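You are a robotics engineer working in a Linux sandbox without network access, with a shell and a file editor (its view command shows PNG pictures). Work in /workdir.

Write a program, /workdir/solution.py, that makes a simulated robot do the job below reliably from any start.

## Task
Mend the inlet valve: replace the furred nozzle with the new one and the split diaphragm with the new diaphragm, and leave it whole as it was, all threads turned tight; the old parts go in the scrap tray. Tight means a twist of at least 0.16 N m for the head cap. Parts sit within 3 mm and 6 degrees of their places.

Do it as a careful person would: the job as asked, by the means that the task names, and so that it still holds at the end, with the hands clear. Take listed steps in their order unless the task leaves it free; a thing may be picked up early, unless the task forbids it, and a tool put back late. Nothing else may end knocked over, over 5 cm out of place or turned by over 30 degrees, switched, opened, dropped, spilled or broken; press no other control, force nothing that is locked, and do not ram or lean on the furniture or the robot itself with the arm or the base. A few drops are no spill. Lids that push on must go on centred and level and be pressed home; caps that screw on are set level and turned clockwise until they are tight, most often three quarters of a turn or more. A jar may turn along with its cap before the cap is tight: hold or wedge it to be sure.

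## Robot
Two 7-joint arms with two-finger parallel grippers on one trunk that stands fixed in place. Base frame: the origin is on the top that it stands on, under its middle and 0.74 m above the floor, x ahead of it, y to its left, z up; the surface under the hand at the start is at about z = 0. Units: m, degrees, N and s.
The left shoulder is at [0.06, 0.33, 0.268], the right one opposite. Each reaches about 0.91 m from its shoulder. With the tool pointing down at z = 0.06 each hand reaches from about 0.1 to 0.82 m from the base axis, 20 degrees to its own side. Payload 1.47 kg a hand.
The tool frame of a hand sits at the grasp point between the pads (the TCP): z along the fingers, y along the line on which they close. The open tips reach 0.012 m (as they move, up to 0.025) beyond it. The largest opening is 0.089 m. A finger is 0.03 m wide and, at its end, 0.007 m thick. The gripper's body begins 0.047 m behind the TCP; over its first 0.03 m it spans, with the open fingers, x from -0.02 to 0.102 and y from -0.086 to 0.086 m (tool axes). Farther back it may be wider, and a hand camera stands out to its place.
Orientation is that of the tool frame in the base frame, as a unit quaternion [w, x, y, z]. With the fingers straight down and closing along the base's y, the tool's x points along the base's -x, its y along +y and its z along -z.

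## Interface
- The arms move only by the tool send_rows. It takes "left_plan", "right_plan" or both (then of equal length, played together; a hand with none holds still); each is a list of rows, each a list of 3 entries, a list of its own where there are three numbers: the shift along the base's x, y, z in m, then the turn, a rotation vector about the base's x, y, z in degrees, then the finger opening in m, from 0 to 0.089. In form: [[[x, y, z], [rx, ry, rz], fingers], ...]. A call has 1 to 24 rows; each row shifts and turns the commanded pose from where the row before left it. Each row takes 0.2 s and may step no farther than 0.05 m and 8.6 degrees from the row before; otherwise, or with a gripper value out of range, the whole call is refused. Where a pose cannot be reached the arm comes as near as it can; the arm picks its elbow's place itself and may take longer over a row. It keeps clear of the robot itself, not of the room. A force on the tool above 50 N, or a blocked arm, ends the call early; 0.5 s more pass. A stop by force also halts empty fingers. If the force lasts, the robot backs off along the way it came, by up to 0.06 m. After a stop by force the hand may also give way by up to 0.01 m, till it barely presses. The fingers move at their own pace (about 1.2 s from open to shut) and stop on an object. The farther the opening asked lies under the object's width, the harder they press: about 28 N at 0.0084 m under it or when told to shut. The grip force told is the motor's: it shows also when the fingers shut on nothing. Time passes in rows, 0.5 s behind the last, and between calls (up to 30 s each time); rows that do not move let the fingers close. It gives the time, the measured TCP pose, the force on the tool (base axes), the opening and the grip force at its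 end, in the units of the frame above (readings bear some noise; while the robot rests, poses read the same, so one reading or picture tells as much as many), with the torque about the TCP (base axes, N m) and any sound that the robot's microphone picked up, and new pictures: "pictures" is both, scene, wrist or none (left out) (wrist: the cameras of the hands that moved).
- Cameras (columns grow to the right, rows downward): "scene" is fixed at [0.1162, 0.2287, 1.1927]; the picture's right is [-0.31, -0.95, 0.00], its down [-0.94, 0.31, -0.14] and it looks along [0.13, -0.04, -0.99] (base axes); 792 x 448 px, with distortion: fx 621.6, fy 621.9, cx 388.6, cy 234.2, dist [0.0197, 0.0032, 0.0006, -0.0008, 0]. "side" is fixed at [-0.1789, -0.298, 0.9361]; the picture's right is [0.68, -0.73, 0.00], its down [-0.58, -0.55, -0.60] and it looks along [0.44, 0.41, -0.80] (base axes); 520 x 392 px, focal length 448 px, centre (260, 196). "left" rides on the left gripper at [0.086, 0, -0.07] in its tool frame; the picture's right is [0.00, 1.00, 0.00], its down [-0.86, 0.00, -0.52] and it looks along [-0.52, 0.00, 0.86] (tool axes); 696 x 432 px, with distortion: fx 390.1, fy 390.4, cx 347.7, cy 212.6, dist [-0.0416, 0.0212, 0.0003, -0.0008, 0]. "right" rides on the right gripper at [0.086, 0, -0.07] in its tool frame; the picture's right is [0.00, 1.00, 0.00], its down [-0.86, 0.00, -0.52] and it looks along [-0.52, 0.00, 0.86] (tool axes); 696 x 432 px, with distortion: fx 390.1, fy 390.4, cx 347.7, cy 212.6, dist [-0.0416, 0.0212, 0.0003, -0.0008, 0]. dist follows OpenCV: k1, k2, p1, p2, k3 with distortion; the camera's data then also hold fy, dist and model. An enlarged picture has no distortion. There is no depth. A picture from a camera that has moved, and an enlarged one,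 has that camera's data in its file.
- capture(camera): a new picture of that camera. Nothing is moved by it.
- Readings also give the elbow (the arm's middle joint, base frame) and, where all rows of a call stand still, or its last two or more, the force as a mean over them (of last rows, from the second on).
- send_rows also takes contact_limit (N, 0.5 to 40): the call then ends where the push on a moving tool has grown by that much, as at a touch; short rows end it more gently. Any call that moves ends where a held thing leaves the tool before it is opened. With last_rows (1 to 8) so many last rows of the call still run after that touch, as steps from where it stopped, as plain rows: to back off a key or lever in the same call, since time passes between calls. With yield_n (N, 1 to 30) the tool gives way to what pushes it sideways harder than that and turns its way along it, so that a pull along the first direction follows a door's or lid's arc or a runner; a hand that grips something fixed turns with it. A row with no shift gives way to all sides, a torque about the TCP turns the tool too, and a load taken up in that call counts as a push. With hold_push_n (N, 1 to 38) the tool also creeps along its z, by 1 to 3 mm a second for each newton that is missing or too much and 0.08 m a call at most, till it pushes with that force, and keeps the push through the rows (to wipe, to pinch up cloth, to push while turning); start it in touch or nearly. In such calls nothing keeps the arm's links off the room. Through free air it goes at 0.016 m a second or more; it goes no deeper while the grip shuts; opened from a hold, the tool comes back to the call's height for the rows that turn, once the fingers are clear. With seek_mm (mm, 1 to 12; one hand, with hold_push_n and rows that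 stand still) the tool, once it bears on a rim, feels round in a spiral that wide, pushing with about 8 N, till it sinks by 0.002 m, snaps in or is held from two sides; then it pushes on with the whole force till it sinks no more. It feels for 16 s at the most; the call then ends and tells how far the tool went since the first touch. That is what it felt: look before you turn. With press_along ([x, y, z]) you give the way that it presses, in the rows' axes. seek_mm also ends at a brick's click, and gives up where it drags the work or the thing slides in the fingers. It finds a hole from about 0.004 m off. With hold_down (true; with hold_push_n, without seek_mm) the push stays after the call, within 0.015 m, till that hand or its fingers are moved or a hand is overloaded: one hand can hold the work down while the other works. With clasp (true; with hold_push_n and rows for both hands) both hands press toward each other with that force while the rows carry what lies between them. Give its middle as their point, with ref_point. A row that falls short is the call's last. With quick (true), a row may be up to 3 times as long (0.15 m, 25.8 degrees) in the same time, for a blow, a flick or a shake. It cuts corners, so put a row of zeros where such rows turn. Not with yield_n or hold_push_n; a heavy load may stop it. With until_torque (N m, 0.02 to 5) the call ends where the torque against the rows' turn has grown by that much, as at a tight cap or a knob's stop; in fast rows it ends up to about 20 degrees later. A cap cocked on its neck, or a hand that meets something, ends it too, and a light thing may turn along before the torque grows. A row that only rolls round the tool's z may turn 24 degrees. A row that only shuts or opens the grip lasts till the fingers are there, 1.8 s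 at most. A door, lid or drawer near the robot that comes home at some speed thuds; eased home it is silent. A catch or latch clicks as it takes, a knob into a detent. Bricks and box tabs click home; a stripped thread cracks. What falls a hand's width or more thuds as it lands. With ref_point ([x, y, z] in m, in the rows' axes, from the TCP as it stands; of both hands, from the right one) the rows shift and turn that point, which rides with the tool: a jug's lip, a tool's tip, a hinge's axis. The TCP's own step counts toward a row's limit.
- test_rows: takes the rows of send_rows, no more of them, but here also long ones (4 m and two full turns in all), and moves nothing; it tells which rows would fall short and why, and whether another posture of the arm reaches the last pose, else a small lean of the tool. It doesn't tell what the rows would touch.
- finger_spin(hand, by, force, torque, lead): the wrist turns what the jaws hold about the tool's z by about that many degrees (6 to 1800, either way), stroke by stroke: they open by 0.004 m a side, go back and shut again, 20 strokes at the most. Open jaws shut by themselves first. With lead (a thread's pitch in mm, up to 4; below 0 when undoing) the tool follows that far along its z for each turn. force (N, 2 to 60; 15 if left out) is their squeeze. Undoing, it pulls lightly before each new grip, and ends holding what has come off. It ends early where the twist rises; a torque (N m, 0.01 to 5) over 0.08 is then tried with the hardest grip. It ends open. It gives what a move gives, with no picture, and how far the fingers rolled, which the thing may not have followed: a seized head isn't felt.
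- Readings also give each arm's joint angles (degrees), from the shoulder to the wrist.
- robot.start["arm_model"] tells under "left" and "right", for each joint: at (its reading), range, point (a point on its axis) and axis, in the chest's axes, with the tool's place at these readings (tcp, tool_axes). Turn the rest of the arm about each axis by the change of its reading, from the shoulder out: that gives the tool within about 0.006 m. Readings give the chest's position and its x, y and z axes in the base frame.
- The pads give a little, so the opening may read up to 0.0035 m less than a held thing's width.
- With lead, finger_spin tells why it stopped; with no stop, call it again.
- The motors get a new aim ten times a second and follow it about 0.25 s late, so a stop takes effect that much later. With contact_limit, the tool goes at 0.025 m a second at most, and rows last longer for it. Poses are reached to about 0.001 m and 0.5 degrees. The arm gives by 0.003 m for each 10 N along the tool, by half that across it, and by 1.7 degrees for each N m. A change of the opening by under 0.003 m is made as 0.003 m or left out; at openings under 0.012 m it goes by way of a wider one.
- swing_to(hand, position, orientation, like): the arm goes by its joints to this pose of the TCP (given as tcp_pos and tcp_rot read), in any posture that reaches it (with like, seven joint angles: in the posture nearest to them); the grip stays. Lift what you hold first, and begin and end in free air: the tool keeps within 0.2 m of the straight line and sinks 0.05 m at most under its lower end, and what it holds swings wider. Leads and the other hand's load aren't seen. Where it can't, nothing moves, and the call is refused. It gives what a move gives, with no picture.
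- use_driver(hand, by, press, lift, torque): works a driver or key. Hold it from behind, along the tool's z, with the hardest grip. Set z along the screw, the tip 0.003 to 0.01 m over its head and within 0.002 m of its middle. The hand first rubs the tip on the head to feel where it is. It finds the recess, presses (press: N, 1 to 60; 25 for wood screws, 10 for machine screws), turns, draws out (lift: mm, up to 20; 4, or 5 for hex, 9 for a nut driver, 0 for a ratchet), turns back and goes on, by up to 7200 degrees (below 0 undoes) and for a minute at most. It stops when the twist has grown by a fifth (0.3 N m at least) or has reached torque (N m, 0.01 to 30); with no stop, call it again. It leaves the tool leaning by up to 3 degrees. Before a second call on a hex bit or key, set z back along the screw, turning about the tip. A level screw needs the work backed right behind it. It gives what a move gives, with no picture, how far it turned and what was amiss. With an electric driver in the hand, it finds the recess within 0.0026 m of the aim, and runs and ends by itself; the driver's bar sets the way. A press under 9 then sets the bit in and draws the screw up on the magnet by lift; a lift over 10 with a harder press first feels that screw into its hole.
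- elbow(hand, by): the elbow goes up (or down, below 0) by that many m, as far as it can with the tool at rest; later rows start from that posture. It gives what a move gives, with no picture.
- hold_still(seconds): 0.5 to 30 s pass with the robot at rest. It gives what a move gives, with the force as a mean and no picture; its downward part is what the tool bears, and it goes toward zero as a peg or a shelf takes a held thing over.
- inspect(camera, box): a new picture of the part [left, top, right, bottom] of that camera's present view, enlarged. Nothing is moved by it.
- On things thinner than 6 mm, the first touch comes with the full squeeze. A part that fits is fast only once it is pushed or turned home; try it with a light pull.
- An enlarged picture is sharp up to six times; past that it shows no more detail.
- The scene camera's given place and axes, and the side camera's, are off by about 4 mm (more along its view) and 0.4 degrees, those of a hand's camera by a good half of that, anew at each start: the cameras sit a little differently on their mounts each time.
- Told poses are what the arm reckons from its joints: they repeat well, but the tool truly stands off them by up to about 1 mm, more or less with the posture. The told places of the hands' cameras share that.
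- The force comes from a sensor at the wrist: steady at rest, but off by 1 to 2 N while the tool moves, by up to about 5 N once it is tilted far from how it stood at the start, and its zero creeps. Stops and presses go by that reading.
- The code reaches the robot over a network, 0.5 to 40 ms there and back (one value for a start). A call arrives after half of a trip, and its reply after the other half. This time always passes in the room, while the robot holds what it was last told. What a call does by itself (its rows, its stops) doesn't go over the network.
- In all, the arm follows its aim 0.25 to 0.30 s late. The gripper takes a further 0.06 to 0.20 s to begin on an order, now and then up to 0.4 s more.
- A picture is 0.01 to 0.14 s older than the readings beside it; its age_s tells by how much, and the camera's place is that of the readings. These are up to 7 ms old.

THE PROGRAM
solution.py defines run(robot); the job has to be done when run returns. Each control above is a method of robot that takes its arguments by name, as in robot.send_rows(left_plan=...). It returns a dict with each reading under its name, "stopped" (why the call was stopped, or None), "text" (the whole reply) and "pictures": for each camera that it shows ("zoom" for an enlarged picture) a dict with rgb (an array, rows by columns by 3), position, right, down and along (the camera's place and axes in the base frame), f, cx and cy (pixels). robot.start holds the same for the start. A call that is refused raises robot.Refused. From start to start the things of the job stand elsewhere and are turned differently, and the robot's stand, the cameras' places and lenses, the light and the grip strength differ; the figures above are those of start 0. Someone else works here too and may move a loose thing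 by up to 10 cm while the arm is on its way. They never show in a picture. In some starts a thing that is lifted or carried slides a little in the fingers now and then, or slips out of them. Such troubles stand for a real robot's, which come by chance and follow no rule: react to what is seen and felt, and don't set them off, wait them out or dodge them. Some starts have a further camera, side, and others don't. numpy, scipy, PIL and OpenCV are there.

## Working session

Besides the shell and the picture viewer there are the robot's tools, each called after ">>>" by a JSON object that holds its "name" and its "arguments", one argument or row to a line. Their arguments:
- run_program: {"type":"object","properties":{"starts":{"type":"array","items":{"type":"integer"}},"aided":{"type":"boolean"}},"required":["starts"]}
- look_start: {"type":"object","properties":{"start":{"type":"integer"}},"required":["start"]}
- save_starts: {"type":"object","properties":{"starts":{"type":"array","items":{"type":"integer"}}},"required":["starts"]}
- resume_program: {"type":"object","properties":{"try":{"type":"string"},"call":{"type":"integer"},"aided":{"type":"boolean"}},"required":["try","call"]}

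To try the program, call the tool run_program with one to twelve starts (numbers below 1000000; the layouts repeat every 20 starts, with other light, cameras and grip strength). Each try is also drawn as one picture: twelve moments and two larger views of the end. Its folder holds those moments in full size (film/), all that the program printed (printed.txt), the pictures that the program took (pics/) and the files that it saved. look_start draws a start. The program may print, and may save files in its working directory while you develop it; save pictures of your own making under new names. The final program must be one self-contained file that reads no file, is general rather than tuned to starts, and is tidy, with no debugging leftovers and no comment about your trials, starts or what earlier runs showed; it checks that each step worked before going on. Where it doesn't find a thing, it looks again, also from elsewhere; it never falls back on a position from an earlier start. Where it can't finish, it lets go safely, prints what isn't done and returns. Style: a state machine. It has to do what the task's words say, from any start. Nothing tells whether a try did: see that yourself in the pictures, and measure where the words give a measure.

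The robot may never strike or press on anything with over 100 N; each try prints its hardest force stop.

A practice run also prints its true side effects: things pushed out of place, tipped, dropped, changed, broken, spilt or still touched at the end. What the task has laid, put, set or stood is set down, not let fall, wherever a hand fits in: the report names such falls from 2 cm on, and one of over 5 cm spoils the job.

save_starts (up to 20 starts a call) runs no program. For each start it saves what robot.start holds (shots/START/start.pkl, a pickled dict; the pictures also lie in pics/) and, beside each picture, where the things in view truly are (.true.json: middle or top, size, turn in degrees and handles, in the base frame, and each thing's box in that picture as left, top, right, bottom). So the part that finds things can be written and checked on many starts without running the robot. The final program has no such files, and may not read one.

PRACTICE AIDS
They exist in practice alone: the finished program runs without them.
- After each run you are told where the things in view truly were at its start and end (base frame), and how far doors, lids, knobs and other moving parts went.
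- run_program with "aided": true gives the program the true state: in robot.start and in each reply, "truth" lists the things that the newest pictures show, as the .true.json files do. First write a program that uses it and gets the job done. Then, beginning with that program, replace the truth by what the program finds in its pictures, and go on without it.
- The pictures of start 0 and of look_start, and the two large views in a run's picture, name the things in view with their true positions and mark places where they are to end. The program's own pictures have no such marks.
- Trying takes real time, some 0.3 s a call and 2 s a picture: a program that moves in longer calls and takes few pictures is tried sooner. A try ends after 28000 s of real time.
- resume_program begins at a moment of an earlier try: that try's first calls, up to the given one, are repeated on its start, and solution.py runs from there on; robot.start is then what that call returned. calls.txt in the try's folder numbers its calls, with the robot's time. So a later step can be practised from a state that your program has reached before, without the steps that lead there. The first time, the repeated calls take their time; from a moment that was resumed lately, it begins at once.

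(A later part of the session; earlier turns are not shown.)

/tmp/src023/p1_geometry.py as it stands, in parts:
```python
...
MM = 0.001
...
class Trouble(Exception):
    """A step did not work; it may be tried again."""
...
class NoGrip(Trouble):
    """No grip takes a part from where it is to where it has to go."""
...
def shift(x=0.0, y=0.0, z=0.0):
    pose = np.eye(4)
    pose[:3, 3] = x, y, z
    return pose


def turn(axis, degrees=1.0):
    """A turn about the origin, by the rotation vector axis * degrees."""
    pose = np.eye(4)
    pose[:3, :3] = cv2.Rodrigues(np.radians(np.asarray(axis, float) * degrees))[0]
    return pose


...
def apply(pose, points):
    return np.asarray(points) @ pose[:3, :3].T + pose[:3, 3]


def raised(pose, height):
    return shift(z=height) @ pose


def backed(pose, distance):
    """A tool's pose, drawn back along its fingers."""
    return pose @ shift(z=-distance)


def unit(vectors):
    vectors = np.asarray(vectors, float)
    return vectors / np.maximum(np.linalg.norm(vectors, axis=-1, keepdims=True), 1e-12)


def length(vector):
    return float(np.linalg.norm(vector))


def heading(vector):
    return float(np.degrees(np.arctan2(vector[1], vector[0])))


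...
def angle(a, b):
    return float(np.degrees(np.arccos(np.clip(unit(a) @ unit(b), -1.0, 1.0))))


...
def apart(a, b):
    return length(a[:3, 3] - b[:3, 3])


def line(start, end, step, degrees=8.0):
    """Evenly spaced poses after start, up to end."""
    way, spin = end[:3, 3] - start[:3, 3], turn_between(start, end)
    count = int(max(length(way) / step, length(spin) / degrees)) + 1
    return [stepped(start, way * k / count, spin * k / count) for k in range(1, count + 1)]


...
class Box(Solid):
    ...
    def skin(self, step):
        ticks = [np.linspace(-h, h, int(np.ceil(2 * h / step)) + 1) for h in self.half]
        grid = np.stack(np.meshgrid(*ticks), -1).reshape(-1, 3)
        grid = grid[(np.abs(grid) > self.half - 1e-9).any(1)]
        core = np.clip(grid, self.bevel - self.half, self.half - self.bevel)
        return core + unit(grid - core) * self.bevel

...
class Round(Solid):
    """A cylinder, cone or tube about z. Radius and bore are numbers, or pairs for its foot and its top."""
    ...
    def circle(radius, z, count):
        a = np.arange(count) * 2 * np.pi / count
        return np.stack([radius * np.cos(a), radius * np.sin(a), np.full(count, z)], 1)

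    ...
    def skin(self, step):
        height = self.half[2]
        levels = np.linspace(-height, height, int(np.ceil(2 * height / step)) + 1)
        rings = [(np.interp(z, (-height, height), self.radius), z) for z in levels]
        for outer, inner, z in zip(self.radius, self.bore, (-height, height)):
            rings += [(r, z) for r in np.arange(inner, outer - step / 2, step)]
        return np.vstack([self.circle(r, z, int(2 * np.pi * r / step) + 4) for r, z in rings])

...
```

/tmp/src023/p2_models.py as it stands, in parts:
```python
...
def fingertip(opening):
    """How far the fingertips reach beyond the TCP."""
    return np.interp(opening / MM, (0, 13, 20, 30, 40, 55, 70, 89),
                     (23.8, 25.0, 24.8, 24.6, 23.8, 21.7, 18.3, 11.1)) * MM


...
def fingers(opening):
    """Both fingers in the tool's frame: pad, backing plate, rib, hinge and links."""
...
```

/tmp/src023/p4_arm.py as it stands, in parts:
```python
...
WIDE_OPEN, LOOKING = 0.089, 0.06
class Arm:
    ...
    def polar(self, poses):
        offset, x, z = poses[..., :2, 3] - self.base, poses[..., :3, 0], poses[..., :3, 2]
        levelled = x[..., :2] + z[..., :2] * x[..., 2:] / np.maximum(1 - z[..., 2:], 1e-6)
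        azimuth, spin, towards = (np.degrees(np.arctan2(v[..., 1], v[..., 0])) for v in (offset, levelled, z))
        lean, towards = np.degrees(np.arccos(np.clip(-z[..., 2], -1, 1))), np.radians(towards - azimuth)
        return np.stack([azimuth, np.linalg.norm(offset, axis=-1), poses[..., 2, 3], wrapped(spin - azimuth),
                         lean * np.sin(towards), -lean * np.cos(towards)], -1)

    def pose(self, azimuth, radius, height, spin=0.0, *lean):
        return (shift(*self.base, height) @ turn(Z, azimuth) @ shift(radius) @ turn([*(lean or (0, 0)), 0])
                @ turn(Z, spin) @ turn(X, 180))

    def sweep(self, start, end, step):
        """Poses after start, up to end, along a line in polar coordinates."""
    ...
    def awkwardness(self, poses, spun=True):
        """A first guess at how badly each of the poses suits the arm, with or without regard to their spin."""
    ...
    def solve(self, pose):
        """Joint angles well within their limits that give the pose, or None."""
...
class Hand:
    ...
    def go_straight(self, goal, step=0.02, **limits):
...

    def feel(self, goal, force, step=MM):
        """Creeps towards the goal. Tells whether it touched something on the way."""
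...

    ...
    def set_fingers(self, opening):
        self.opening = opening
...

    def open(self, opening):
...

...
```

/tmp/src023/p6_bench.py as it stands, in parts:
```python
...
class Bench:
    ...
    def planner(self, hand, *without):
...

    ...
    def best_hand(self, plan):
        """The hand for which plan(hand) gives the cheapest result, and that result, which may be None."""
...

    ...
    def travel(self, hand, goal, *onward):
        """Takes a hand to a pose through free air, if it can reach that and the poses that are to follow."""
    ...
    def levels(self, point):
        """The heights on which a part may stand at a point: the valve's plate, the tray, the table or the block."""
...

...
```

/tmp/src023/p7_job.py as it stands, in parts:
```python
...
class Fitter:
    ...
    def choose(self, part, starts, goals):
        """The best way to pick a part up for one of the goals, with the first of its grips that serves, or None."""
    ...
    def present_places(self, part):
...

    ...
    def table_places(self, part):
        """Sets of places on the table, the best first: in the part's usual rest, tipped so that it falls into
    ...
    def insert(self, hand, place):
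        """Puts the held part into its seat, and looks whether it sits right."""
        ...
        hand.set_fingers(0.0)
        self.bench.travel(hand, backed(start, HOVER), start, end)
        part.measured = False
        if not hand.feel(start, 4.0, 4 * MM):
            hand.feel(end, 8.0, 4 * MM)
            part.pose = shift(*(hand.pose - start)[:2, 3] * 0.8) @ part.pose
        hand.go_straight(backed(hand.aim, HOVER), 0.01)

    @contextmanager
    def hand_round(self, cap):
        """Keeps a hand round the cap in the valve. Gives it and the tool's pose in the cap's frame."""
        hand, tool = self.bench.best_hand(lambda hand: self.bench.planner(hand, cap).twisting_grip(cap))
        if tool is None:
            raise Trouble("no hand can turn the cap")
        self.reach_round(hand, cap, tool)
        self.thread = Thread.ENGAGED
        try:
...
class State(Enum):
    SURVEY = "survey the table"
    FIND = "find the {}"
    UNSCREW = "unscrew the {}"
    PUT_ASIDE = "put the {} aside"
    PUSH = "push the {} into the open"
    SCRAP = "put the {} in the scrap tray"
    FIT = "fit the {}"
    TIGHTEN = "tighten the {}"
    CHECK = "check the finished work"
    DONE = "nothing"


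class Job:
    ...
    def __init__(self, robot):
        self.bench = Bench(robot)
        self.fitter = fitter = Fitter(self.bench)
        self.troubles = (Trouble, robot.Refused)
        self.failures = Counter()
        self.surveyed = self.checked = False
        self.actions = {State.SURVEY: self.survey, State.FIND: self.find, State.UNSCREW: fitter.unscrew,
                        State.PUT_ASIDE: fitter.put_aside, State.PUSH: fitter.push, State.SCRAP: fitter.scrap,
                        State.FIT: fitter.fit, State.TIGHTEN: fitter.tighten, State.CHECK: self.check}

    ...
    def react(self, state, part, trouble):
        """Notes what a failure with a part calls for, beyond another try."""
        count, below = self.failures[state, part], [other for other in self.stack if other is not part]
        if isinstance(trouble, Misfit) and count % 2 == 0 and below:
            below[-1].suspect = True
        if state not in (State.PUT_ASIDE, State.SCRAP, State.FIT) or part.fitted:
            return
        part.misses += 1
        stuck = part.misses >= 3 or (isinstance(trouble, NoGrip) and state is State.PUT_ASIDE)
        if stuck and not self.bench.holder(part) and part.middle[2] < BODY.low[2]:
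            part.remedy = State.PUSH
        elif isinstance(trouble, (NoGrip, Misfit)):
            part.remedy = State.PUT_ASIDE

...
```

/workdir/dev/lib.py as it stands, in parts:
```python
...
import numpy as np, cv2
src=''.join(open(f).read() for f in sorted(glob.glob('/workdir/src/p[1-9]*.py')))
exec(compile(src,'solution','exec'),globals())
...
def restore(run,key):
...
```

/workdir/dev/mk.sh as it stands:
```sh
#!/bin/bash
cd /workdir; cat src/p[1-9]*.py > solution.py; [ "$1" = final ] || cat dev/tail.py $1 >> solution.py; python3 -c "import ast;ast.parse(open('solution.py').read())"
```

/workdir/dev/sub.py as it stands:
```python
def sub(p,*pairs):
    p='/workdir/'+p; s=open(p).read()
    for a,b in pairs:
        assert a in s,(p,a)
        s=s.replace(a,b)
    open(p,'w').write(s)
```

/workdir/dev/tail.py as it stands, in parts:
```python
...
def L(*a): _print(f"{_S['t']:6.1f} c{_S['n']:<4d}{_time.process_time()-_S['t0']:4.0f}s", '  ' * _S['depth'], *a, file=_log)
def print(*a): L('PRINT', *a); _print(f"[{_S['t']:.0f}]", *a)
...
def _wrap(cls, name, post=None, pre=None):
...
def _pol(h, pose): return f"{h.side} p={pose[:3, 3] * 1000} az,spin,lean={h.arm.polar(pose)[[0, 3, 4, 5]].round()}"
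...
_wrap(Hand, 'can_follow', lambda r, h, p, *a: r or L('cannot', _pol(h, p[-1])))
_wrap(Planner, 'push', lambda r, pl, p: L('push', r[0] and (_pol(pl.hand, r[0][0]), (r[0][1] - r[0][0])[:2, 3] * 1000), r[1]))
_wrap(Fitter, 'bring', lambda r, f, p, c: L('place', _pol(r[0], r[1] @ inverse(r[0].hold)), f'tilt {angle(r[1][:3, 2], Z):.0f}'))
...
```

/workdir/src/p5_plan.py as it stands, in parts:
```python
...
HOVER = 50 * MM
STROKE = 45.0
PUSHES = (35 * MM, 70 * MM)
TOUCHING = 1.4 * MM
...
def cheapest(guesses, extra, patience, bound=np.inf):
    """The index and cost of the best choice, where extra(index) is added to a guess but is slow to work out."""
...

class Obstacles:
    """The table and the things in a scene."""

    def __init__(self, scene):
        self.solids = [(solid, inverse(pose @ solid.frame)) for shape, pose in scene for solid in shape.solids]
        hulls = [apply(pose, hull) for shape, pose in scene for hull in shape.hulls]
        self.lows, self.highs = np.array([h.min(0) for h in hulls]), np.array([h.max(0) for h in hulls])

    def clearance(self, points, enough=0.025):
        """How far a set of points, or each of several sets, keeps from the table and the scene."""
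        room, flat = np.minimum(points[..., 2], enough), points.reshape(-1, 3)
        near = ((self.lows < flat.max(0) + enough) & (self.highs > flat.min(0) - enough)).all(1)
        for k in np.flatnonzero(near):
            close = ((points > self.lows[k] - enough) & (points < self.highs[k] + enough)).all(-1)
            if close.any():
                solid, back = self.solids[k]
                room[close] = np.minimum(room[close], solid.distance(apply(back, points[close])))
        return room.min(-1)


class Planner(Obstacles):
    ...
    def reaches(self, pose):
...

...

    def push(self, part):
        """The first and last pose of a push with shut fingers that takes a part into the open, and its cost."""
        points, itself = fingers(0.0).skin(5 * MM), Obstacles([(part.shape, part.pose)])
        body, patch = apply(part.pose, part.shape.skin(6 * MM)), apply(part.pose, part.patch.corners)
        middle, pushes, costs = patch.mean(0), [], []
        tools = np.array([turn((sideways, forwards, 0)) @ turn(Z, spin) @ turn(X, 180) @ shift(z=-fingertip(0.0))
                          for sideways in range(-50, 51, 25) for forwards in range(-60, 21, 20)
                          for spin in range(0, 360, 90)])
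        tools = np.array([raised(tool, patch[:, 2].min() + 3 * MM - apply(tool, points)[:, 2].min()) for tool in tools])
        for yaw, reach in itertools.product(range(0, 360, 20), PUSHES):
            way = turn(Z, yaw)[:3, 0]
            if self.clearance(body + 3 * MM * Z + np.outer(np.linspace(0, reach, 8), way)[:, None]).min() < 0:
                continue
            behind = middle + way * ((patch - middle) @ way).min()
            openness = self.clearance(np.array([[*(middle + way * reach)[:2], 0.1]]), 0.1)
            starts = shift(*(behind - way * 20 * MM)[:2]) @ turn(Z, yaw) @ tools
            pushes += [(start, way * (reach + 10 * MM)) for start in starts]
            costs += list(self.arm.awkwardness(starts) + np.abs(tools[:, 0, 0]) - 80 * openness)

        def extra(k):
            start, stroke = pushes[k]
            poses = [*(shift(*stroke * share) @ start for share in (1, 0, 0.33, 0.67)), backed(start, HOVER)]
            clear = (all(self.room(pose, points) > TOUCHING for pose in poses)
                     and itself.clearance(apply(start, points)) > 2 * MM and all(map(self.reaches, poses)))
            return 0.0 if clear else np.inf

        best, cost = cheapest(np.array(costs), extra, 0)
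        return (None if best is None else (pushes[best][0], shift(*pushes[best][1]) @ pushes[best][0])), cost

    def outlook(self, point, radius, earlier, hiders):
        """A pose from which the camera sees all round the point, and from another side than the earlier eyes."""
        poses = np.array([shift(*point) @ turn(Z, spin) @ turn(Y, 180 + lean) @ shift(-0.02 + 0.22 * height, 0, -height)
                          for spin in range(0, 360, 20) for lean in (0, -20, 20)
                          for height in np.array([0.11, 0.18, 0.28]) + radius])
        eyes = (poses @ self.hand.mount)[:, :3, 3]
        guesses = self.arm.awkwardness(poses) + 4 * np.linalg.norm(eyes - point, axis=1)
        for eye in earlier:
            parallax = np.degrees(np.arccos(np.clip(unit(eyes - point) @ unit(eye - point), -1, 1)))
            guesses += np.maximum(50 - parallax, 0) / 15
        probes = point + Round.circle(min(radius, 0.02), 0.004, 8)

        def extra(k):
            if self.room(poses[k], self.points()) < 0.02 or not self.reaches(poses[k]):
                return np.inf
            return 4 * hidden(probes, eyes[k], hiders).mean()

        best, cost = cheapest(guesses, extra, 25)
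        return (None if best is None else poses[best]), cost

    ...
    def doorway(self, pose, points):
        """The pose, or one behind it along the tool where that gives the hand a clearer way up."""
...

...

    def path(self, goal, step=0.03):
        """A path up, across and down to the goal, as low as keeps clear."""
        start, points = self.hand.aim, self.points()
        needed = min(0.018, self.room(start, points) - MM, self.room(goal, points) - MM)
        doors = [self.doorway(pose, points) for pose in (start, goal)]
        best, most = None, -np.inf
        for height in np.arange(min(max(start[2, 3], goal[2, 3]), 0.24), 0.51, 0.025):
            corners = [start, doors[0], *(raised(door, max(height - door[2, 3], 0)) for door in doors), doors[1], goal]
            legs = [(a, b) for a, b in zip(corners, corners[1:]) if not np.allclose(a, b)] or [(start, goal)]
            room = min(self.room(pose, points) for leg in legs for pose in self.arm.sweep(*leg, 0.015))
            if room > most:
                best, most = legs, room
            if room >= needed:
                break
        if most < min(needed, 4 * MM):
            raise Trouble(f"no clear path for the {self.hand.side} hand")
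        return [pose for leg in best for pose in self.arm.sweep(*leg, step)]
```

```bash
cd /workdir; python3 - <<'E'
import sys; sys.path.insert(0,'dev')
from sub import sub
s=open('src/p5_plan.py').read()
a=s.index('    def path(self, goal')
s=s[:a]+'''    def sweeps(self, corners, step):
        """Poses along the legs between the corners."""
        legs = [leg for leg in zip(corners, corners[1:]) if not np.allclose(*leg)] or [corners[-2:]]
        return [pose for leg in legs for pose in self.arm.sweep(*leg, step)]

    def path(self, goal, step=0.03):
        """A path up, across and down to the goal, as low as keeps well clear on the way across."""
        def room(*corners):
            return min(self.room(pose, points) for pose in self.sweeps(corners, 0.015))

        start, points = self.hand.aim, self.points()
        needed = min(4 * MM, self.room(start, points) - MM, self.room(goal, points) - MM)
        way_out, way_in = self.doorway(start, points), self.doorway(goal, points)
        best, most = None, 4 * MM
        for height in np.arange(min(max(start[2, 3], goal[2, 3]), 0.24), 0.51, 0.025):
            first, last = (raised(door, max(height - door[2, 3], 0)) for door in (way_out, way_in))
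            if most >= 0.02 or min(room(start, way_out, first), room(last, way_in, goal)) < needed:
                break
            if (across := room(first, last)) > most:
                best, most = (start, way_out, first, last, way_in, goal), across
        if best is None:
            self.arm.refused.append(goal)
            raise Trouble(f"no clear path for the {self.hand.side} hand")
        return self.sweeps(best, step)
'''
open('src/p5_plan.py','w').write(s)
sub('src/p5_plan.py',
('''        middle, pushes, costs = patch.mean(0), [], []
''','''        middle, tips, pushes, costs = patch.mean(0), points[points[:, 2] > 0], [], []
'''),
('apply(tool, points)[:, 2].min()) for tool in tools])','apply(tool, tips)[:, 2].min()) for tool in tools])'),
('PUSHES = (35 * MM, 70 * MM)','PUSHES = (45 * MM, 65 * MM, 85 * MM)'),
('''            starts = shift(*(behind - way * 20 * MM)[:2]) @ turn(Z, yaw) @ tools
            pushes += [(start, way * (reach + 10 * MM)) for start in starts]
''','''            starts = shift(*(behind - way * 18 * MM)[:2]) @ turn(Z, yaw) @ tools
            pushes += [(start, way * (reach + 10 * MM)) for start in starts]
'''))
sub('src/p7_job.py',
('''        if state not in (State.PUT_ASIDE, State.SCRAP, State.FIT) or part.fitted:
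''','''        if state is State.PUSH:
            for other in self.bench.neighbours(part):
                other.remedy = State.PUT_ASIDE
        if state not in (State.PUT_ASIDE, State.SCRAP, State.FIT) or part.fitted:
'''))
s=open('src/p6_bench.py').read()
s+='''
    def neighbours(self, part):
        """The loose parts that lie near enough to this one to be in a hand's way."""
        return [other for other in self.parts if other is not part and not other.fitted
                and length(other.middle - part.middle) < other.radius + 0.05]
'''
open('src/p6_bench.py','w').write(s)
E
cat > dev/t40.py <<'E'
exec(open('/workdir/dev/lib.py').read())
# offline: pushes in logged stuck situations
for run,key,name in [('023_start69',360,'new diaphragm'),('023_start69',379,'new diaphragm'),('023_start69',398,'new diaphragm'),('023_start62','PUSH split diaphragm','split diaphragm')]:
    job=restore(run,key); b=job.bench; f=job.fitter; p=next(q for q in b.parts if q.name==name)
    if run.endswith('62'): print([o.name for o in b.neighbours(p)]); b.float.pose=shift(0.5,-0.3)
    out=[]
    for step in range(4):
        if any(f.choose(p,f.present_places(p),pl) for pl in f.table_places(p)): out.append('OK'); break
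        h,ps=b.best_hand(lambda h: b.planner(h,p).push(p))
        if ps is None: out.append('STUCK'); break
        try: b.planner(h).path(backed(ps[0],HOVER))
        except Trouble: out.append('nopath'); continue
        d=(ps[1]-ps[0])[:3,3]
        out.append(f'PUSH({h.side[0]} {heading(d):.0f} {length(d)*1000:.0f}mm lean {angle(ps[0][:3,2],-Z):.0f} spin {h.arm.polar(ps[0])[3]:.0f})')
        p.pose=shift(*(d-unit(d)*0.012))@p.pose; p.pose=raised(p.pose,b.levels(p.middle)[0]-apply(p.pose,p.shape.corners)[:,2].min())
    print(run,key,out,flush=True)
E
timeout 570 python3 dev/t40.py;  python3 dev/m2.py 3 0.62 runs/022_start109/pics/5[123]?_*.png
```

```text
023_start69 360 ['PUSH(l 100 75mm lean 50 spin -8)', 'STUCK']
023_start69 379 ['nopath', 'nopath', 'STUCK']
023_start69 398 ['nopath', 'PUSH(l 100 55mm lean 50 spin -8)', 'STUCK']
['float arm']
023_start62 PUSH split diaphragm ['OK']
```

View /tmp/a.png

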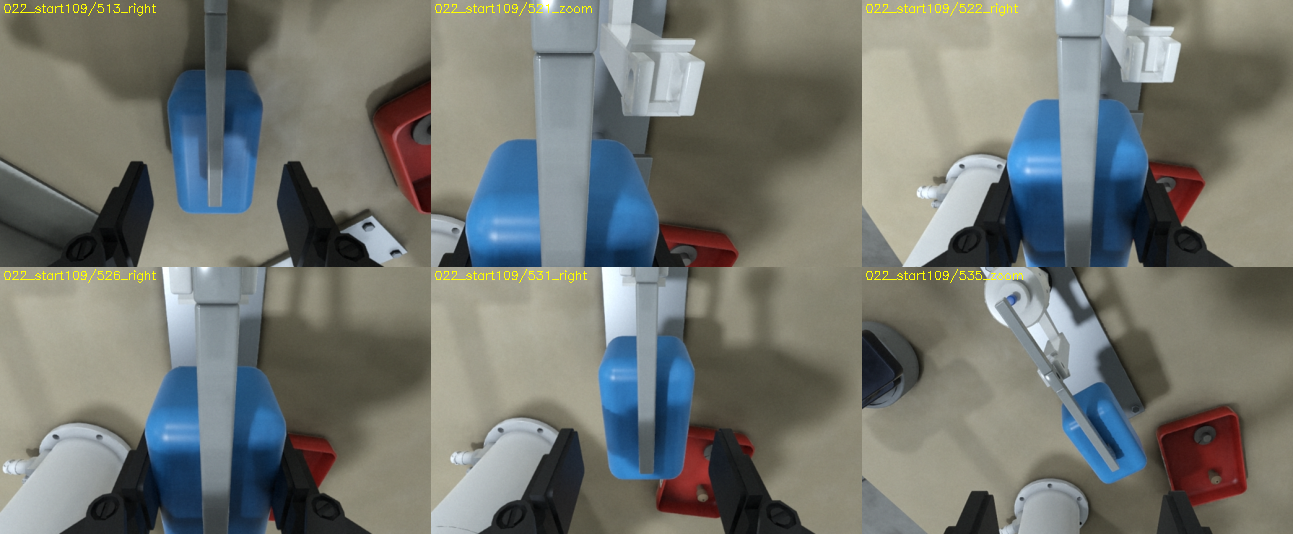

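```bash
cd /workdir; cat > /tmp/q.py <<'E'
exec(open('/workdir/dev/lib.py').read())
job=restore('023_start69',360); b=job.bench; p=b.new_diaphragm
pts=fingers(0.0).skin(5*MM); tips=pts[pts[:,2]>0]
m=p.middle; print(m, b.valve.pose[:2,3])
for h in b.hands:
  pl=b.planner(h,p)
  for yaw in (180,160,0,20):
    for fw in (-60,-50,-40):
      for spin in (0,180):
        t=turn((0,fw,0))@turn(Z,spin)@turn(X,180)@shift(z=-fingertip(0.0)); t=raised(t,0.009-apply(t,tips)[:,2].min())
        way=turn(Z,yaw)[:3,0]
        ps=[shift(*(m+way*d)[:2])@turn(Z,yaw)@t for d in (-0.034,-0.01,0.02,0.04)]
        ps.insert(0,backed(ps[0],HOVER))
        if spin==0 or fw==-40: print(h.side,yaw,fw,spin,'awk',np.round(h.arm.awkwardness(np.array(ps)),1),'room',[round(pl.room(q,pts)*1000) for q in ps],'ik',''.join('y' if pl.reaches(q) else ('w' if h.arm.solve(q) is not None else '-') for q in ps))
E
python3 /tmp/q.py
```

```text
[ 0.22 -0.11  0.01] [ 0.23 -0.02]
right 180 -60 0 awk [3.1 2.9 2.8 2.7 2.6] room [1, -5, 3, -4, -6] ik yyyyy
right 180 -50 0 awk [2.3 2.2 2.1 2.  1.9] room [14, 3, -2, -6, -10] ik yyyyy
right 180 -40 0 awk [1.7 1.6 1.5 1.4 1.3] room [16, -2, -6, -11, -11] ik yyyyy
right 180 -40 180 awk [1.  1.1 1.1 1.1 1.1] room [7, -3, 3, -11, -11] ik yyyyy
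right 160 -60 0 awk [2.6 2.4 2.4 2.4 2.4] room [-7, -6, 3, -5, -5] ik yyyyy
right 160 -50 0 awk [1.9 1.7 1.7 1.7 1.7] room [8, 3, 0, -5, -10] ik yyyyy
right 160 -40 0 awk [1.3 1.2 1.1 1.1 1.1] room [24, 0, -6, -5, -11] ik yyyyy
right 160 -40 180 awk [1.1 1.1 1.1 1.1 1.1] room [-5, -8, 0, -10, -11] ik yyyyy
right 0 -60 0 awk [3.4 2.9 2.8 2.9 3. ] room [7, 4, 3, -2, -5] ik y----
right 0 -50 0 awk [3.  2.5 2.4 inf inf] room [17, 6, -2, -6, -10] ik yyyyy
right 0 -40 0 awk [inf inf inf inf inf] room [25, -2, -6, -2, -11] ik yyyyy
right 0 -40 180 awk [inf inf inf inf inf] room [25, 6, 3, -11, -11] ik yyyyy
right 20 -60 0 awk [inf inf inf inf inf] room [25, 3, 3, -3, -6] ik -----
right 20 -50 0 awk [inf inf inf inf inf] room [25, 3, 0, -8, -7] ik -----
right 20 -40 0 awk [inf inf inf inf inf] room [25, 2, -6, -8, -12] ik ----y
right 20 -40 180 awk [inf inf inf inf inf] room [25, 4, 3, -5, -12] ik ----y
left 180 -60 0 awk [3.3 4.1 4.5 5.1 5.5] room [1, -5, 3, -4, -6] ik wyyyy
left 180 -50 0 awk [2.6 3.3 3.8 4.3 4.7] room [14, 3, -2, -6, -10] ik yyyyy
left 180 -40 0 awk [2.1 2.7 3.1 3.7 4.1] room [16, -2, -6, -11, -11] ik yyyyy
left 180 -40 180 awk [1.9 2.6 3.1 3.7 4. ] room [7, -3, 3, -11, -11] ik yyyyy
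left 160 -60 0 awk [inf 5.4 5.6 5.8 5.9] room [-7, -6, 3, -5, -5] ik -yyyy
left 160 -50 0 awk [4.2 4.6 4.8 5.  5.1] room [8, 3, 0, -5, -10] ik yyyyy
left 160 -40 0 awk [3.5 3.9 4.1 4.3 4.4] room [24, 0, -6, -5, -11] ik yyyyy
left 160 -40 180 awk [2.9 3.3 3.5 3.8 4. ] room [-5, -8, 0, -10, -11] ik yyyyy
left 0 -60 0 awk [6.6 5.8 5.3 4.7 4.2] room [7, 4, 3, -2, -5] ik wwwyy
left 0 -50 0 awk [5.8 5.1 4.6 3.9 3.5] room [17, 6, -2, -6, -10] ik wwyyy
left 0 -40 0 awk [5.1 4.5 4.  3.3 2.8] room [25, -2, -6, -2, -11] ik wyyyy
left 0 -40 180 awk [5.1 4.5 4.  3.3 2.9] room [25, 6, 3, -11, -11] ik wyyyy
left 20 -60 0 awk [7.6 6.4 5.7 4.7 4.1] room [25, 3, 3, -3, -6] ik wwwyy
left 20 -50 0 awk [6.6 5.5 4.8 3.9 3.3] room [25, 3, 0, -8, -7] ik wyyyy
left 20 -40 0 awk [5.7 4.8 4.2 3.3 2.7] room [25, 2, -6, -8, -12] ik yyyyy
left 20 -40 180 awk [5.7 4.8 4.1 3.3 2.7] room [25, 4, 3, -5, -12] ik yyyyy
```

```bash
cd /workdir; rm -rf /tmp/src_push; cp -r src /tmp/src_push; python3 - <<'E'
import sys; sys.path.insert(0,'dev')
from sub import sub
s=open('src/p5_plan.py').read()
a=s.index('    def push(self, part):'); b=s.index('    def outlook(')
s=s[:a]+'''    def pinches(self, part):
        """The tool's poses, with their openings, in which the fingers have room to straddle a part as it lies."""
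        patch = apply(part.pose, part.patch.skin(4 * MM))
        for yaw in range(0, 360, 15):
            local = apply(turn(Z, -yaw), patch)
            low, high = local.min(0), local.max(0)
            opening = round(min(high[1] - low[1] + 8 * MM, WIDE_OPEN), 3)
            points = np.vstack([fingers(width).skin(5 * MM) for width in (opening, round(opening / 2, 3))])
            for lean, ahead in itertools.product(range(-60, 41, 10), (0.0, -6 * MM)):
                pose = turn(Y, lean) @ turn(X, 180) @ shift(15 * MM * np.sign(lean), 0, -fingertip(opening / 2))
                pose = turn(Z, yaw) @ shift(*(low + high)[:2] / 2 - (ahead * np.sign(lean), 0), low[2] + 3 * MM) @ pose
                if (np.isfinite(self.arm.awkwardness(pose)) and high[1] - low[1] < opening - 4 * MM
                        and all(self.room(other, points) > TOUCHING and self.reaches(other)
                                for other in (pose, backed(pose, 0.02), backed(pose, HOVER)))):
                    yield pose, opening, points

    def drag(self, part):
        """The first and last pose and the opening for dragging a part into the open, and the cost."""
        body, strokes = apply(raised(part.pose, 3 * MM), part.shape.skin(6 * MM)), []
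        for stroke in Round.circle(DRAG, 0.0, 18):
            if self.clearance(body + np.linspace(0, stroke, 8)[:, None]).min() > 0:
                strokes.append((stroke, self.clearance(np.array([[*(part.middle + stroke)[:2], 0.1]]), 0.1)))
        drags = [(pose, shift(*stroke) @ pose, opening, points, openness)
                 for pose, opening, points in self.pinches(part) for stroke, openness in strokes]

        def extra(k):
            start, end, _, points, _ = drags[k]
            poses = [*line(start, end, 0.02), backed(end, HOVER)]
            return 0.0 if all(self.room(pose, points) > TOUCHING and self.reaches(pose) for pose in poses) else np.inf

        costs = [self.arm.awkwardness(np.array(drag[:2])).sum() + 30 * drag[2] - 80 * drag[4] for drag in drags]
        best, cost = cheapest(np.array(costs), extra, 0)
        return (None if best is None else drags[best][:3]), cost

'''+s[b:]
s=s.replace('PUSHES = (45 * MM, 65 * MM, 85 * MM)','DRAG = 80 * MM')
open('src/p5_plan.py','w').write(s)
for f in ('dev/t35.py','dev/t40.py'):
    t=open(f).read().replace('.push(p)','.drag(p)').replace("PUSH({","DRAG({").replace("*0.85)",")").replace("(d-unit(d)*0.012)","d"); open(f,'w').write(t)
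E
timeout 200 python3 dev/t40.py
(FAR=0.2 timeout 370 python3 dev/t35.py 1 24 "FIT new nozzle" "FIT seat ring" "FIT new diaphragm" "FIT pivot pin" > /tmp/o1 2>&1 &  FAR=0.2 timeout 370 python3 dev/t35.py 2 24 "SCRAP furred nozzle" "FIT head cap" "SCRAP split diaphragm" "FIT float arm" > /tmp/o2 2>&1; wait); cat /tmp/o1 /tmp/o2 | grep "DRAG\|STUCK\|rror" | sed 's/  */ /g; s/ at .*rel//'; cat /tmp/o1 /tmp/o2 | wc -l
```

```text
023_start69 360 ['STUCK']
023_start69 379 ['STUCK']
023_start69 398 ['STUCK']
['float arm']
023_start62 PUSH split diaphragm ['OK']
49 new diaphragm tilt 180 hd 16 [ 14. -42.] STUCK 15s
42 pivot pin tilt 90 hd -17 [ -4. -74.] STUCK 11s
36 new diaphragm tilt 180 hd 177 [ 11. -37.] STUCK 10s
33 new nozzle tilt 90 hd 97 [ 8. -36.] STUCK 11s
47 new nozzle tilt 90 hd 123 [-32. -77.] STUCK 11s
35 new nozzle tilt 90 hd -137 [ 2. -59.] STUCK 12s
49 seat ring tilt 90 hd -133 [ 6. -81.] STUCK 21s
26 new diaphragm tilt 135 hd -20 [ -5. -126.] STUCK 8s
23 new nozzle tilt 90 hd -117 [ 11. -35.] STUCK 13s
37 pivot pin tilt 90 hd -67 [-63. -21.] STUCK 9s
47 furred nozzle tilt 90 hd -144 [ -22. -179.] STUCK 12s
42 head cap tilt 90 hd 27 [ 39. -36.] STUCK 37s
29 split diaphragm tilt 135 hd -148 [-16. -90.] STUCK 10s
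27 float arm tilt 90 hd 67 [-31. 33.] DRAG(r 180 lean 0) 26[1](r 9.1) GO(r 0.7) 11s
29 furred nozzle tilt 90 hd 175 [ 23. -53.] STUCK 15s
38 furred nozzle tilt 90 hd 56 [ 27. -77.] STUCK 10s
30 split diaphragm tilt 135 hd 86 [ -0. -89.] STUCK 8s
30 furred nozzle tilt 90 hd -41 [-35. -84.] DRAG(l 180 lean 10) GO(r 2.6) 9s
42 furred nozzle tilt 90 hd -146 [ 2. -87.] STUCK 14s
37 float arm tilt 90 hd -178 [ -2. -25.] STUCK 4s
34
```

```bash
cd /workdir; python3 - <<'E'
import sys; sys.path.insert(0,'dev')
from sub import sub
sub('src/p5_plan.py',
('''            for lean, ahead in itertools.product(range(-60, 41, 10), (0.0, -6 * MM)):
                pose = turn(Y, lean) @ turn(X, 180) @ shift(15 * MM * np.sign(lean), 0, -fingertip(opening / 2))
                pose = turn(Z, yaw) @ shift(*(low + high)[:2] / 2 - (ahead * np.sign(lean), 0), low[2] + 3 * MM) @ pose
''','''            for lean, ahead in itertools.product(range(-40, 61, 10), (3 * MM, -4 * MM)):
                corner = (*(low + high)[:2] / 2 + (ahead * np.sign(lean), 0), low[2] + 3 * MM)
                pose = (turn(Z, yaw) @ shift(*corner) @ turn(Y, -lean) @ turn(X, 180)
                        @ shift(16 * MM * np.sign(lean), 0, -fingertip(opening / 2)))
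'''))
E
timeout 150 python3 dev/t40.py
(FAR=0.2 timeout 420 python3 dev/t35.py 1 24 "FIT new nozzle" "FIT seat ring" "FIT new diaphragm" "FIT pivot pin" > /tmp/o1 2>&1 &  FAR=0.2 timeout 420 python3 dev/t35.py 2 24 "SCRAP furred nozzle" "FIT head cap" "SCRAP split diaphragm" "FIT float arm" > /tmp/o2 2>&1; wait); cat /tmp/o1 /tmp/o2 | grep "DRAG\|STUCK\|rror" | sed 's/  */ /g; s/ at .*rel//'; cat /tmp/o1 /tmp/o2 | wc -l
```

```text
023_start69 360 ['DRAG(r 60 80mm lean 60 spin 116)', 'DRAG(r -20 80mm lean 40 spin -68)', 'OK']
023_start69 379 ['DRAG(l -120 80mm lean 40 spin -109)', 'DRAG(r 180 80mm lean 40 spin -85)', 'OK']
023_start69 398 ['DRAG(l -120 80mm lean 40 spin -109)', 'STUCK']
['float arm']
023_start62 PUSH split diaphragm ['OK']
49 new diaphragm tilt 180 hd 16 [ 14. -42.] DRAG(r -60 lean 60) 135[2](r 1.4) 50[1](r 4.1) GO(r 0.1) 21s
42 pivot pin tilt 90 hd -17 [ -4. -74.] STUCK 6s
36 new diaphragm tilt 180 hd 177 [ 11. -37.] STUCK 7s
33 new nozzle tilt 90 hd 97 [ 8. -36.] STUCK 11s
47 new nozzle tilt 90 hd 123 [-32. -77.] DRAG(r 180 lean 40) 90[1](r 0.8) 0[0](r 5.0) GO(r 0.5) 29s
35 new nozzle tilt 90 hd -137 [ 2. -59.] STUCK 7s
49 seat ring tilt 90 hd -133 [ 6. -81.] DRAG(r 60 lean 40) 90[2](r 1.8) GO(r 3.4) 28s
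26 new diaphragm tilt 135 hd -20 [ -5. -126.] DRAG(r -160 lean 60) 135[2](r 1.0) 50[1](r 4.4) GO(r 1.3) 22s
23 new nozzle tilt 90 hd -117 [ 11. -35.] STUCK 7s
37 pivot pin tilt 90 hd -67 [-63. -21.] DRAG(l -120 lean 30) GO(r 2.6) 5s
47 furred nozzle tilt 90 hd -144 [ -22. -179.] DRAG(l 160 lean 40) GO(l 7.2) 15s
42 head cap tilt 90 hd 27 [ 39. -36.] DRAG(l 20 lean 30) GO(l 3.6) 47s
29 split diaphragm tilt 135 hd -148 [-16. -90.] DRAG(l -120 lean 40) GO(l 10.0) 15s
27 float arm tilt 90 hd 67 [-31. 33.] DRAG(l 180 lean 10) 26[1](r 9.1) GO(r 0.7) 8s
29 furred nozzle tilt 90 hd 175 [ 23. -53.] DRAG(r -20 lean 40) GO(r 0.6) 13s
38 furred nozzle tilt 90 hd 56 [ 27. -77.] DRAG(l 0 lean 40) GO(r 1.3) 9s
30 split diaphragm tilt 135 hd 86 [ -0. -89.] DRAG(l 40 lean 60) DRAG(l 40 lean 30) GO(r 1.1) 28s
30 furred nozzle tilt 90 hd -41 [-35. -84.] DRAG(l 180 lean 30) GO(r 2.6) 11s
42 furred nozzle tilt 90 hd -146 [ 2. -87.] STUCK 8s
37 float arm tilt 90 hd -178 [ -2. -25.] STUCK 2s
34
```

```bash
cd /workdir; sed 's#/workdir/src/#/tmp/src_push/#' dev/lib.py > /tmp/lib_push.py; sed 's#/workdir/dev/lib.py#/tmp/lib_push.py#; s/\.drag(p)/.push(p)/; s/\[:2,3\])@p.pose/[:2,3]*0.85)@p.pose/' dev/t35.py > /tmp/t35p.py
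(FAR=0.2 timeout 560 python3 /tmp/t35p.py 1 24 "FIT new nozzle" "FIT seat ring" "FIT new diaphragm" "FIT pivot pin" > /tmp/p1 2>&1 &  FAR=0.2 timeout 560 python3 /tmp/t35p.py 2 24 "SCRAP furred nozzle" "FIT head cap" "SCRAP split diaphragm" "FIT float arm" > /tmp/p2 2>&1; wait); cat /tmp/p1 /tmp/p2 | grep "DRAG\|STUCK\|rror" | sed 's/  */ /g; s/ at .*rel//; s/DRAG/P/g; s/ lean [0-9]*//g' | cut -c1-120; cat /tmp/p1 /tmp/p2 | wc -l
```

```text
49 new diaphragm tilt 180 hd 16 [ 14. -42.] P(r -140) P(r 0) 135[2](r 3.8) 50[1](r 4.1) GO(r 0.1) 58s
42 pivot pin tilt 90 hd -17 [ -4. -74.] P(r 140) GO(r 5.4) 25s
36 new diaphragm tilt 180 hd 177 [ 11. -37.] STUCK 17s
33 new nozzle tilt 90 hd 97 [ 8. -36.] STUCK 17s
47 new nozzle tilt 90 hd 123 [-32. -77.] P(r -120) 0[0](r 5.0) GO(r 0.5) 13s
35 new nozzle tilt 90 hd -137 [ 2. -59.] P(r 140) 0[0](l 5.6) GO(r 0.7) 19s
49 seat ring tilt 90 hd -133 [ 6. -81.] P(r 120) STUCK 44s
26 new diaphragm tilt 135 hd -20 [ -5. -126.] P(l 60) P(r 80) P(r 60) 50[1](r 6.1) GO(r 1.3) 35s
23 new nozzle tilt 90 hd -117 [ 11. -35.] P(r -140) P(r 140) 90[1](l 2.5) 0[0](r 5.6) GO(r 0.5) 40s
37 pivot pin tilt 90 hd -67 [-63. -21.] P(r -120) GO(r 2.6) 5s
47 furred nozzle tilt 90 hd -144 [ -22. -179.] P(r 180) GO(l 7.8) 8s
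42 head cap tilt 90 hd 27 [ 39. -36.] P(l -80) GO(l 4.9) 37s
29 split diaphragm tilt 135 hd -148 [-16. -90.] P(r -40) P(r 140) P(r -40) P(r 140) P(r -40) P(r 140) P(r -40) LOOP 96s
27 float arm tilt 90 hd 67 [-31. 33.] P(l 120) 26[1](l 3.6) GO(l 1.6) 6s
29 furred nozzle tilt 90 hd 175 [ 23. -53.] P(r -120) STUCK 29s
38 furred nozzle tilt 90 hd 56 [ 27. -77.] P(r 60) GO(r 2.9) 12s
30 split diaphragm tilt 135 hd 86 [ -0. -89.] P(r 0) STUCK 17s
30 furred nozzle tilt 90 hd -41 [-35. -84.] P(l 120) GO(r 4.3) 10s
42 furred nozzle tilt 90 hd -146 [ 2. -87.] STUCK 15s
37 float arm tilt 90 hd -178 [ -2. -25.] P(r 160) STUCK 6s
34
```

```bash
cd /workdir; python3 - <<'E'
import sys; sys.path.insert(0,'dev')
from sub import sub
s=open('src/p5_plan.py').read()
a=s.index('    def pinches(self, part):'); b=s.index('    def outlook(')
s=s[:a]+'''    def passes(self, poses, opening):
        """Whether the hand can take each of the poses, with its fingers so far open and half as far."""
        points = np.vstack([fingers(round(width, 3)).skin(5 * MM) for width in {opening, opening / 2}])
        return (np.isfinite(self.arm.awkwardness(np.array(poses))).all()
                and all(self.room(pose, points) > TOUCHING for pose in poses) and all(map(self.reaches, poses)))

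    def shove(self, part):
        """The first and last pose and the opening that move a part along the table into the open, and the cost."""
        def feasible(starts):
            return [(pose, opening, self.arm.awkwardness(pose)) for pose, opening in starts
                    if self.passes([pose, backed(pose, 0.02), backed(pose, HOVER)], opening)]

        body = apply(raised(part.pose, 3 * MM), part.shape.skin(6 * MM))
        anyway, moves, costs = feasible(pinches(part)), [], []
        for yaw in range(0, 360, 20):
            strokes = [stroke for stroke in np.outer(SHOVES, turn(Z, yaw)[:3, 0])
                       if self.clearance(body + np.linspace(0, stroke, 8)[:, None]).min() > 0]
            starts = anyway + feasible(pushes(part, yaw)) if strokes else []
            for stroke in strokes:
                openness = self.clearance(np.array([[*(part.middle + stroke)[:2], 0.1]]), 0.1)
                moves += [(pose, shift(*stroke) @ pose, opening) for pose, opening, _ in starts]
                costs += [cost + (30 * opening or 3) - 80 * openness for _, opening, cost in starts]

        def extra(k):
            start, end, opening = moves[k]
            return 0.0 if self.passes([backed(end, HOVER), *line(start, end, 0.02)], opening) else np.inf

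        best, cost = cheapest(np.array(costs), extra, 0)
        return (None if best is None else moves[best]), cost

'''+s[b:]
s=s.replace('DRAG = 80 * MM','SHOVES = (50 * MM, 85 * MM)')
s=s.replace('''class Obstacles:
''','''def pinches(part):
    """The tool's poses and openings with which the fingers straddle a part, however it lies."""
    patch = apply(part.pose, part.patch.skin(4 * MM))
    for yaw, lean, ahead in itertools.product(range(0, 360, 15), range(-40, 61, 10), (3 * MM, -4 * MM)):
        local = apply(turn(Z, -yaw), patch)
        low, high = local.min(0), local.max(0)
        opening = high[1] - low[1] + 8 * MM
        lowest_corner = (*(low + high)[:2] / 2 + (ahead * np.sign(lean), 0), low[2] + 3 * MM)
        if opening < WIDE_OPEN:
            yield (turn(Z, yaw) @ shift(*lowest_corner) @ turn(Y, -lean) @ turn(X, 180)
                   @ shift(16 * MM * np.sign(lean), 0, -fingertip(opening / 2))), opening


def pushes(part, yaw):
    """The tool's poses and openings with which the shut fingers stand behind a part, to push it that way."""
    points = fingers(0.0).skin(5 * MM)
    tips, itself = points[points[:, 2] > 0], Obstacles([(part.shape, part.pose)])
    local = apply(turn(Z, -yaw) @ part.pose, part.patch.corners)
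    behind = turn(Z, yaw) @ shift(local[:, 0].min() - 18 * MM, local[:, 1].mean())
    for sideways, forwards, spin in itertools.product(range(-50, 51, 25), range(-60, 21, 20), range(0, 360, 90)):
        pose = behind @ turn((sideways, forwards, 0)) @ turn(Z, spin) @ turn(X, 180) @ shift(z=-fingertip(0.0))
        pose = raised(pose, local[:, 2].min() + 3 * MM - apply(pose, tips)[:, 2].min())
        if itself.clearance(apply(pose, points)) > 2 * MM:
            yield pose, 0.0


class Obstacles:
''')
open('src/p5_plan.py','w').write(s)
s=open('src/p7_job.py').read()
a=s.index('    def push(self, part):'); b=s.index('    @contextmanager')
s=s[:a]+'''    def shove(self, part):
        """Moves a part that cannot be taken where it lies along the table, pinched anyhow or pushed."""
        part.remedy, part.misses = None, 0
        hand, move = self.bench.best_hand(lambda hand: self.bench.planner(hand, part).shove(part))
        if move is None:
            part.measured = False
            raise NoGrip(f"no hand gets at the {part.name}")
        start, end, opening = move
        hand.set_fingers(opening)
        self.bench.travel(hand, backed(start, HOVER), start, end)
        part.measured = False
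        hand.feel(start, 4.0, 4 * MM)
        if apart(hand.pose, start) < 4 * MM:
            hand.set_fingers(0.0)
            hand.feel(end, 8.0, 4 * MM)
            hand.set_fingers(opening)
            part.pose = shift(*(hand.pose - start)[:2, 3]) @ part.pose
        hand.go_straight(backed(hand.aim, HOVER), 0.01)

'''+s[b:]
s=s.replace('PUSH = "push the {} into the open"','SHOVE = "shove the {} into the open"').replace('State.PUSH: fitter.push','State.SHOVE: fitter.shove').replace('State.PUSH','State.SHOVE')
s=s.replace('''        if state is State.SHOVE:
''','''        if state is State.SHOVE and isinstance(trouble, NoGrip):
''')
open('src/p7_job.py','w').write(s)
sub('dev/tail.py',("_wrap(Planner, 'push', lambda r, pl, p: L('push', r[0] and (_pol(pl.hand, r[0][0]), (r[0][1] - r[0][0])[:2, 3] * 1000), r[1]))","_wrap(Planner, 'shove', lambda r, pl, p: L('shove', r[0] and (_pol(pl.hand, r[0][0]), (r[0][1] - r[0][0])[:2, 3] * 1000, round(r[0][2] * 1000)), round(r[1], 1)))"))
for f in ('dev/t35.py','dev/t40.py'):
    t=open(f).read().replace('.drag(p)','.shove(p)').replace("DRAG({","{\"D\" if ps[2] else \"P\"}({").replace("p.pose=shift(*(ps[1]-ps[0])[:2,3])","p.pose=shift(*(ps[1]-ps[0])[:2,3]*(1 if ps[2] else 0.85))"); open(f,'w').write(t)
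E
awk 'length>120{print FILENAME": "FNR}' src/*.py
(FAR=0.2 timeout 560 python3 dev/t35.py 1 24 "FIT new nozzle" "FIT seat ring" "FIT new diaphragm" "FIT pivot pin" > /tmp/o1 2>&1 &  FAR=0.2 timeout 560 python3 dev/t35.py 2 24 "SCRAP furred nozzle" "FIT head cap" "SCRAP split diaphragm" "FIT float arm" > /tmp/o2 2>&1; wait); cat /tmp/o1 /tmp/o2 | grep "D(\|P(\|STUCK\|rror" | sed 's/  */ /g; s/ tilt.*rel//; s/ lean [0-9]*//g; s/([rl] [0-9]*\.[0-9])//g'; cat /tmp/o1 /tmp/o2 | wc -l
```

```text
49 new diaphragm [ 14. -42.] D(r 0) 135[2] 50[1] GO 41s
42 pivot pin [ -4. -74.] P(r 140) GO 14s
36 new diaphragm [ 11. -37.] P(r -140) D(r -140) 135[2] 50[1] GO 55s
33 new nozzle [ 8. -36.] STUCK 11s
47 new nozzle [-32. -77.] D(r 180) 90[1] 0[0] GO 33s
35 new nozzle [ 2. -59.] P(r 140) 0[0] GO 19s
49 seat ring [ 6. -81.] D(r 40) 90[2] GO 33s
26 new diaphragm [ -5. -126.] D(r 160) 135[2] 50[1] GO 29s
23 new nozzle [ 11. -35.] P(r -140) D(l 180) 90[1] 0[0] GO 40s
37 pivot pin [-63. -21.] D(l -120) GO 8s
47 furred nozzle [ -22. -179.] D(l 180) GO 16s
42 head cap [ 39. -36.] D(l 20) GO 40s
29 split diaphragm [-16. -90.] D(l -140) GO 25s
27 float arm [-31. 33.] D(l 180) 26[1] GO 12s
29 furred nozzle [ 23. -53.] D(r -20) GO 14s
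38 furred nozzle [ 27. -77.] D(l 0) GO 18s
30 split diaphragm [ -0. -89.] D(r 140) GO 19s
30 furred nozzle [-35. -84.] D(l 160) GO 22s
42 furred nozzle [ 2. -87.] STUCK 13s
37 float arm [ -2. -25.] P(r -160) P(l 20) P(r -160) P(l 20) P(r -160) P(l 20) P(r -160) LOOP 37s
34
```

```bash
cd /workdir; dev/mk.sh dev/inj2.py; rm -rf /tmp/src024; cp -r src /tmp/src024
```

```text
(no output)
```

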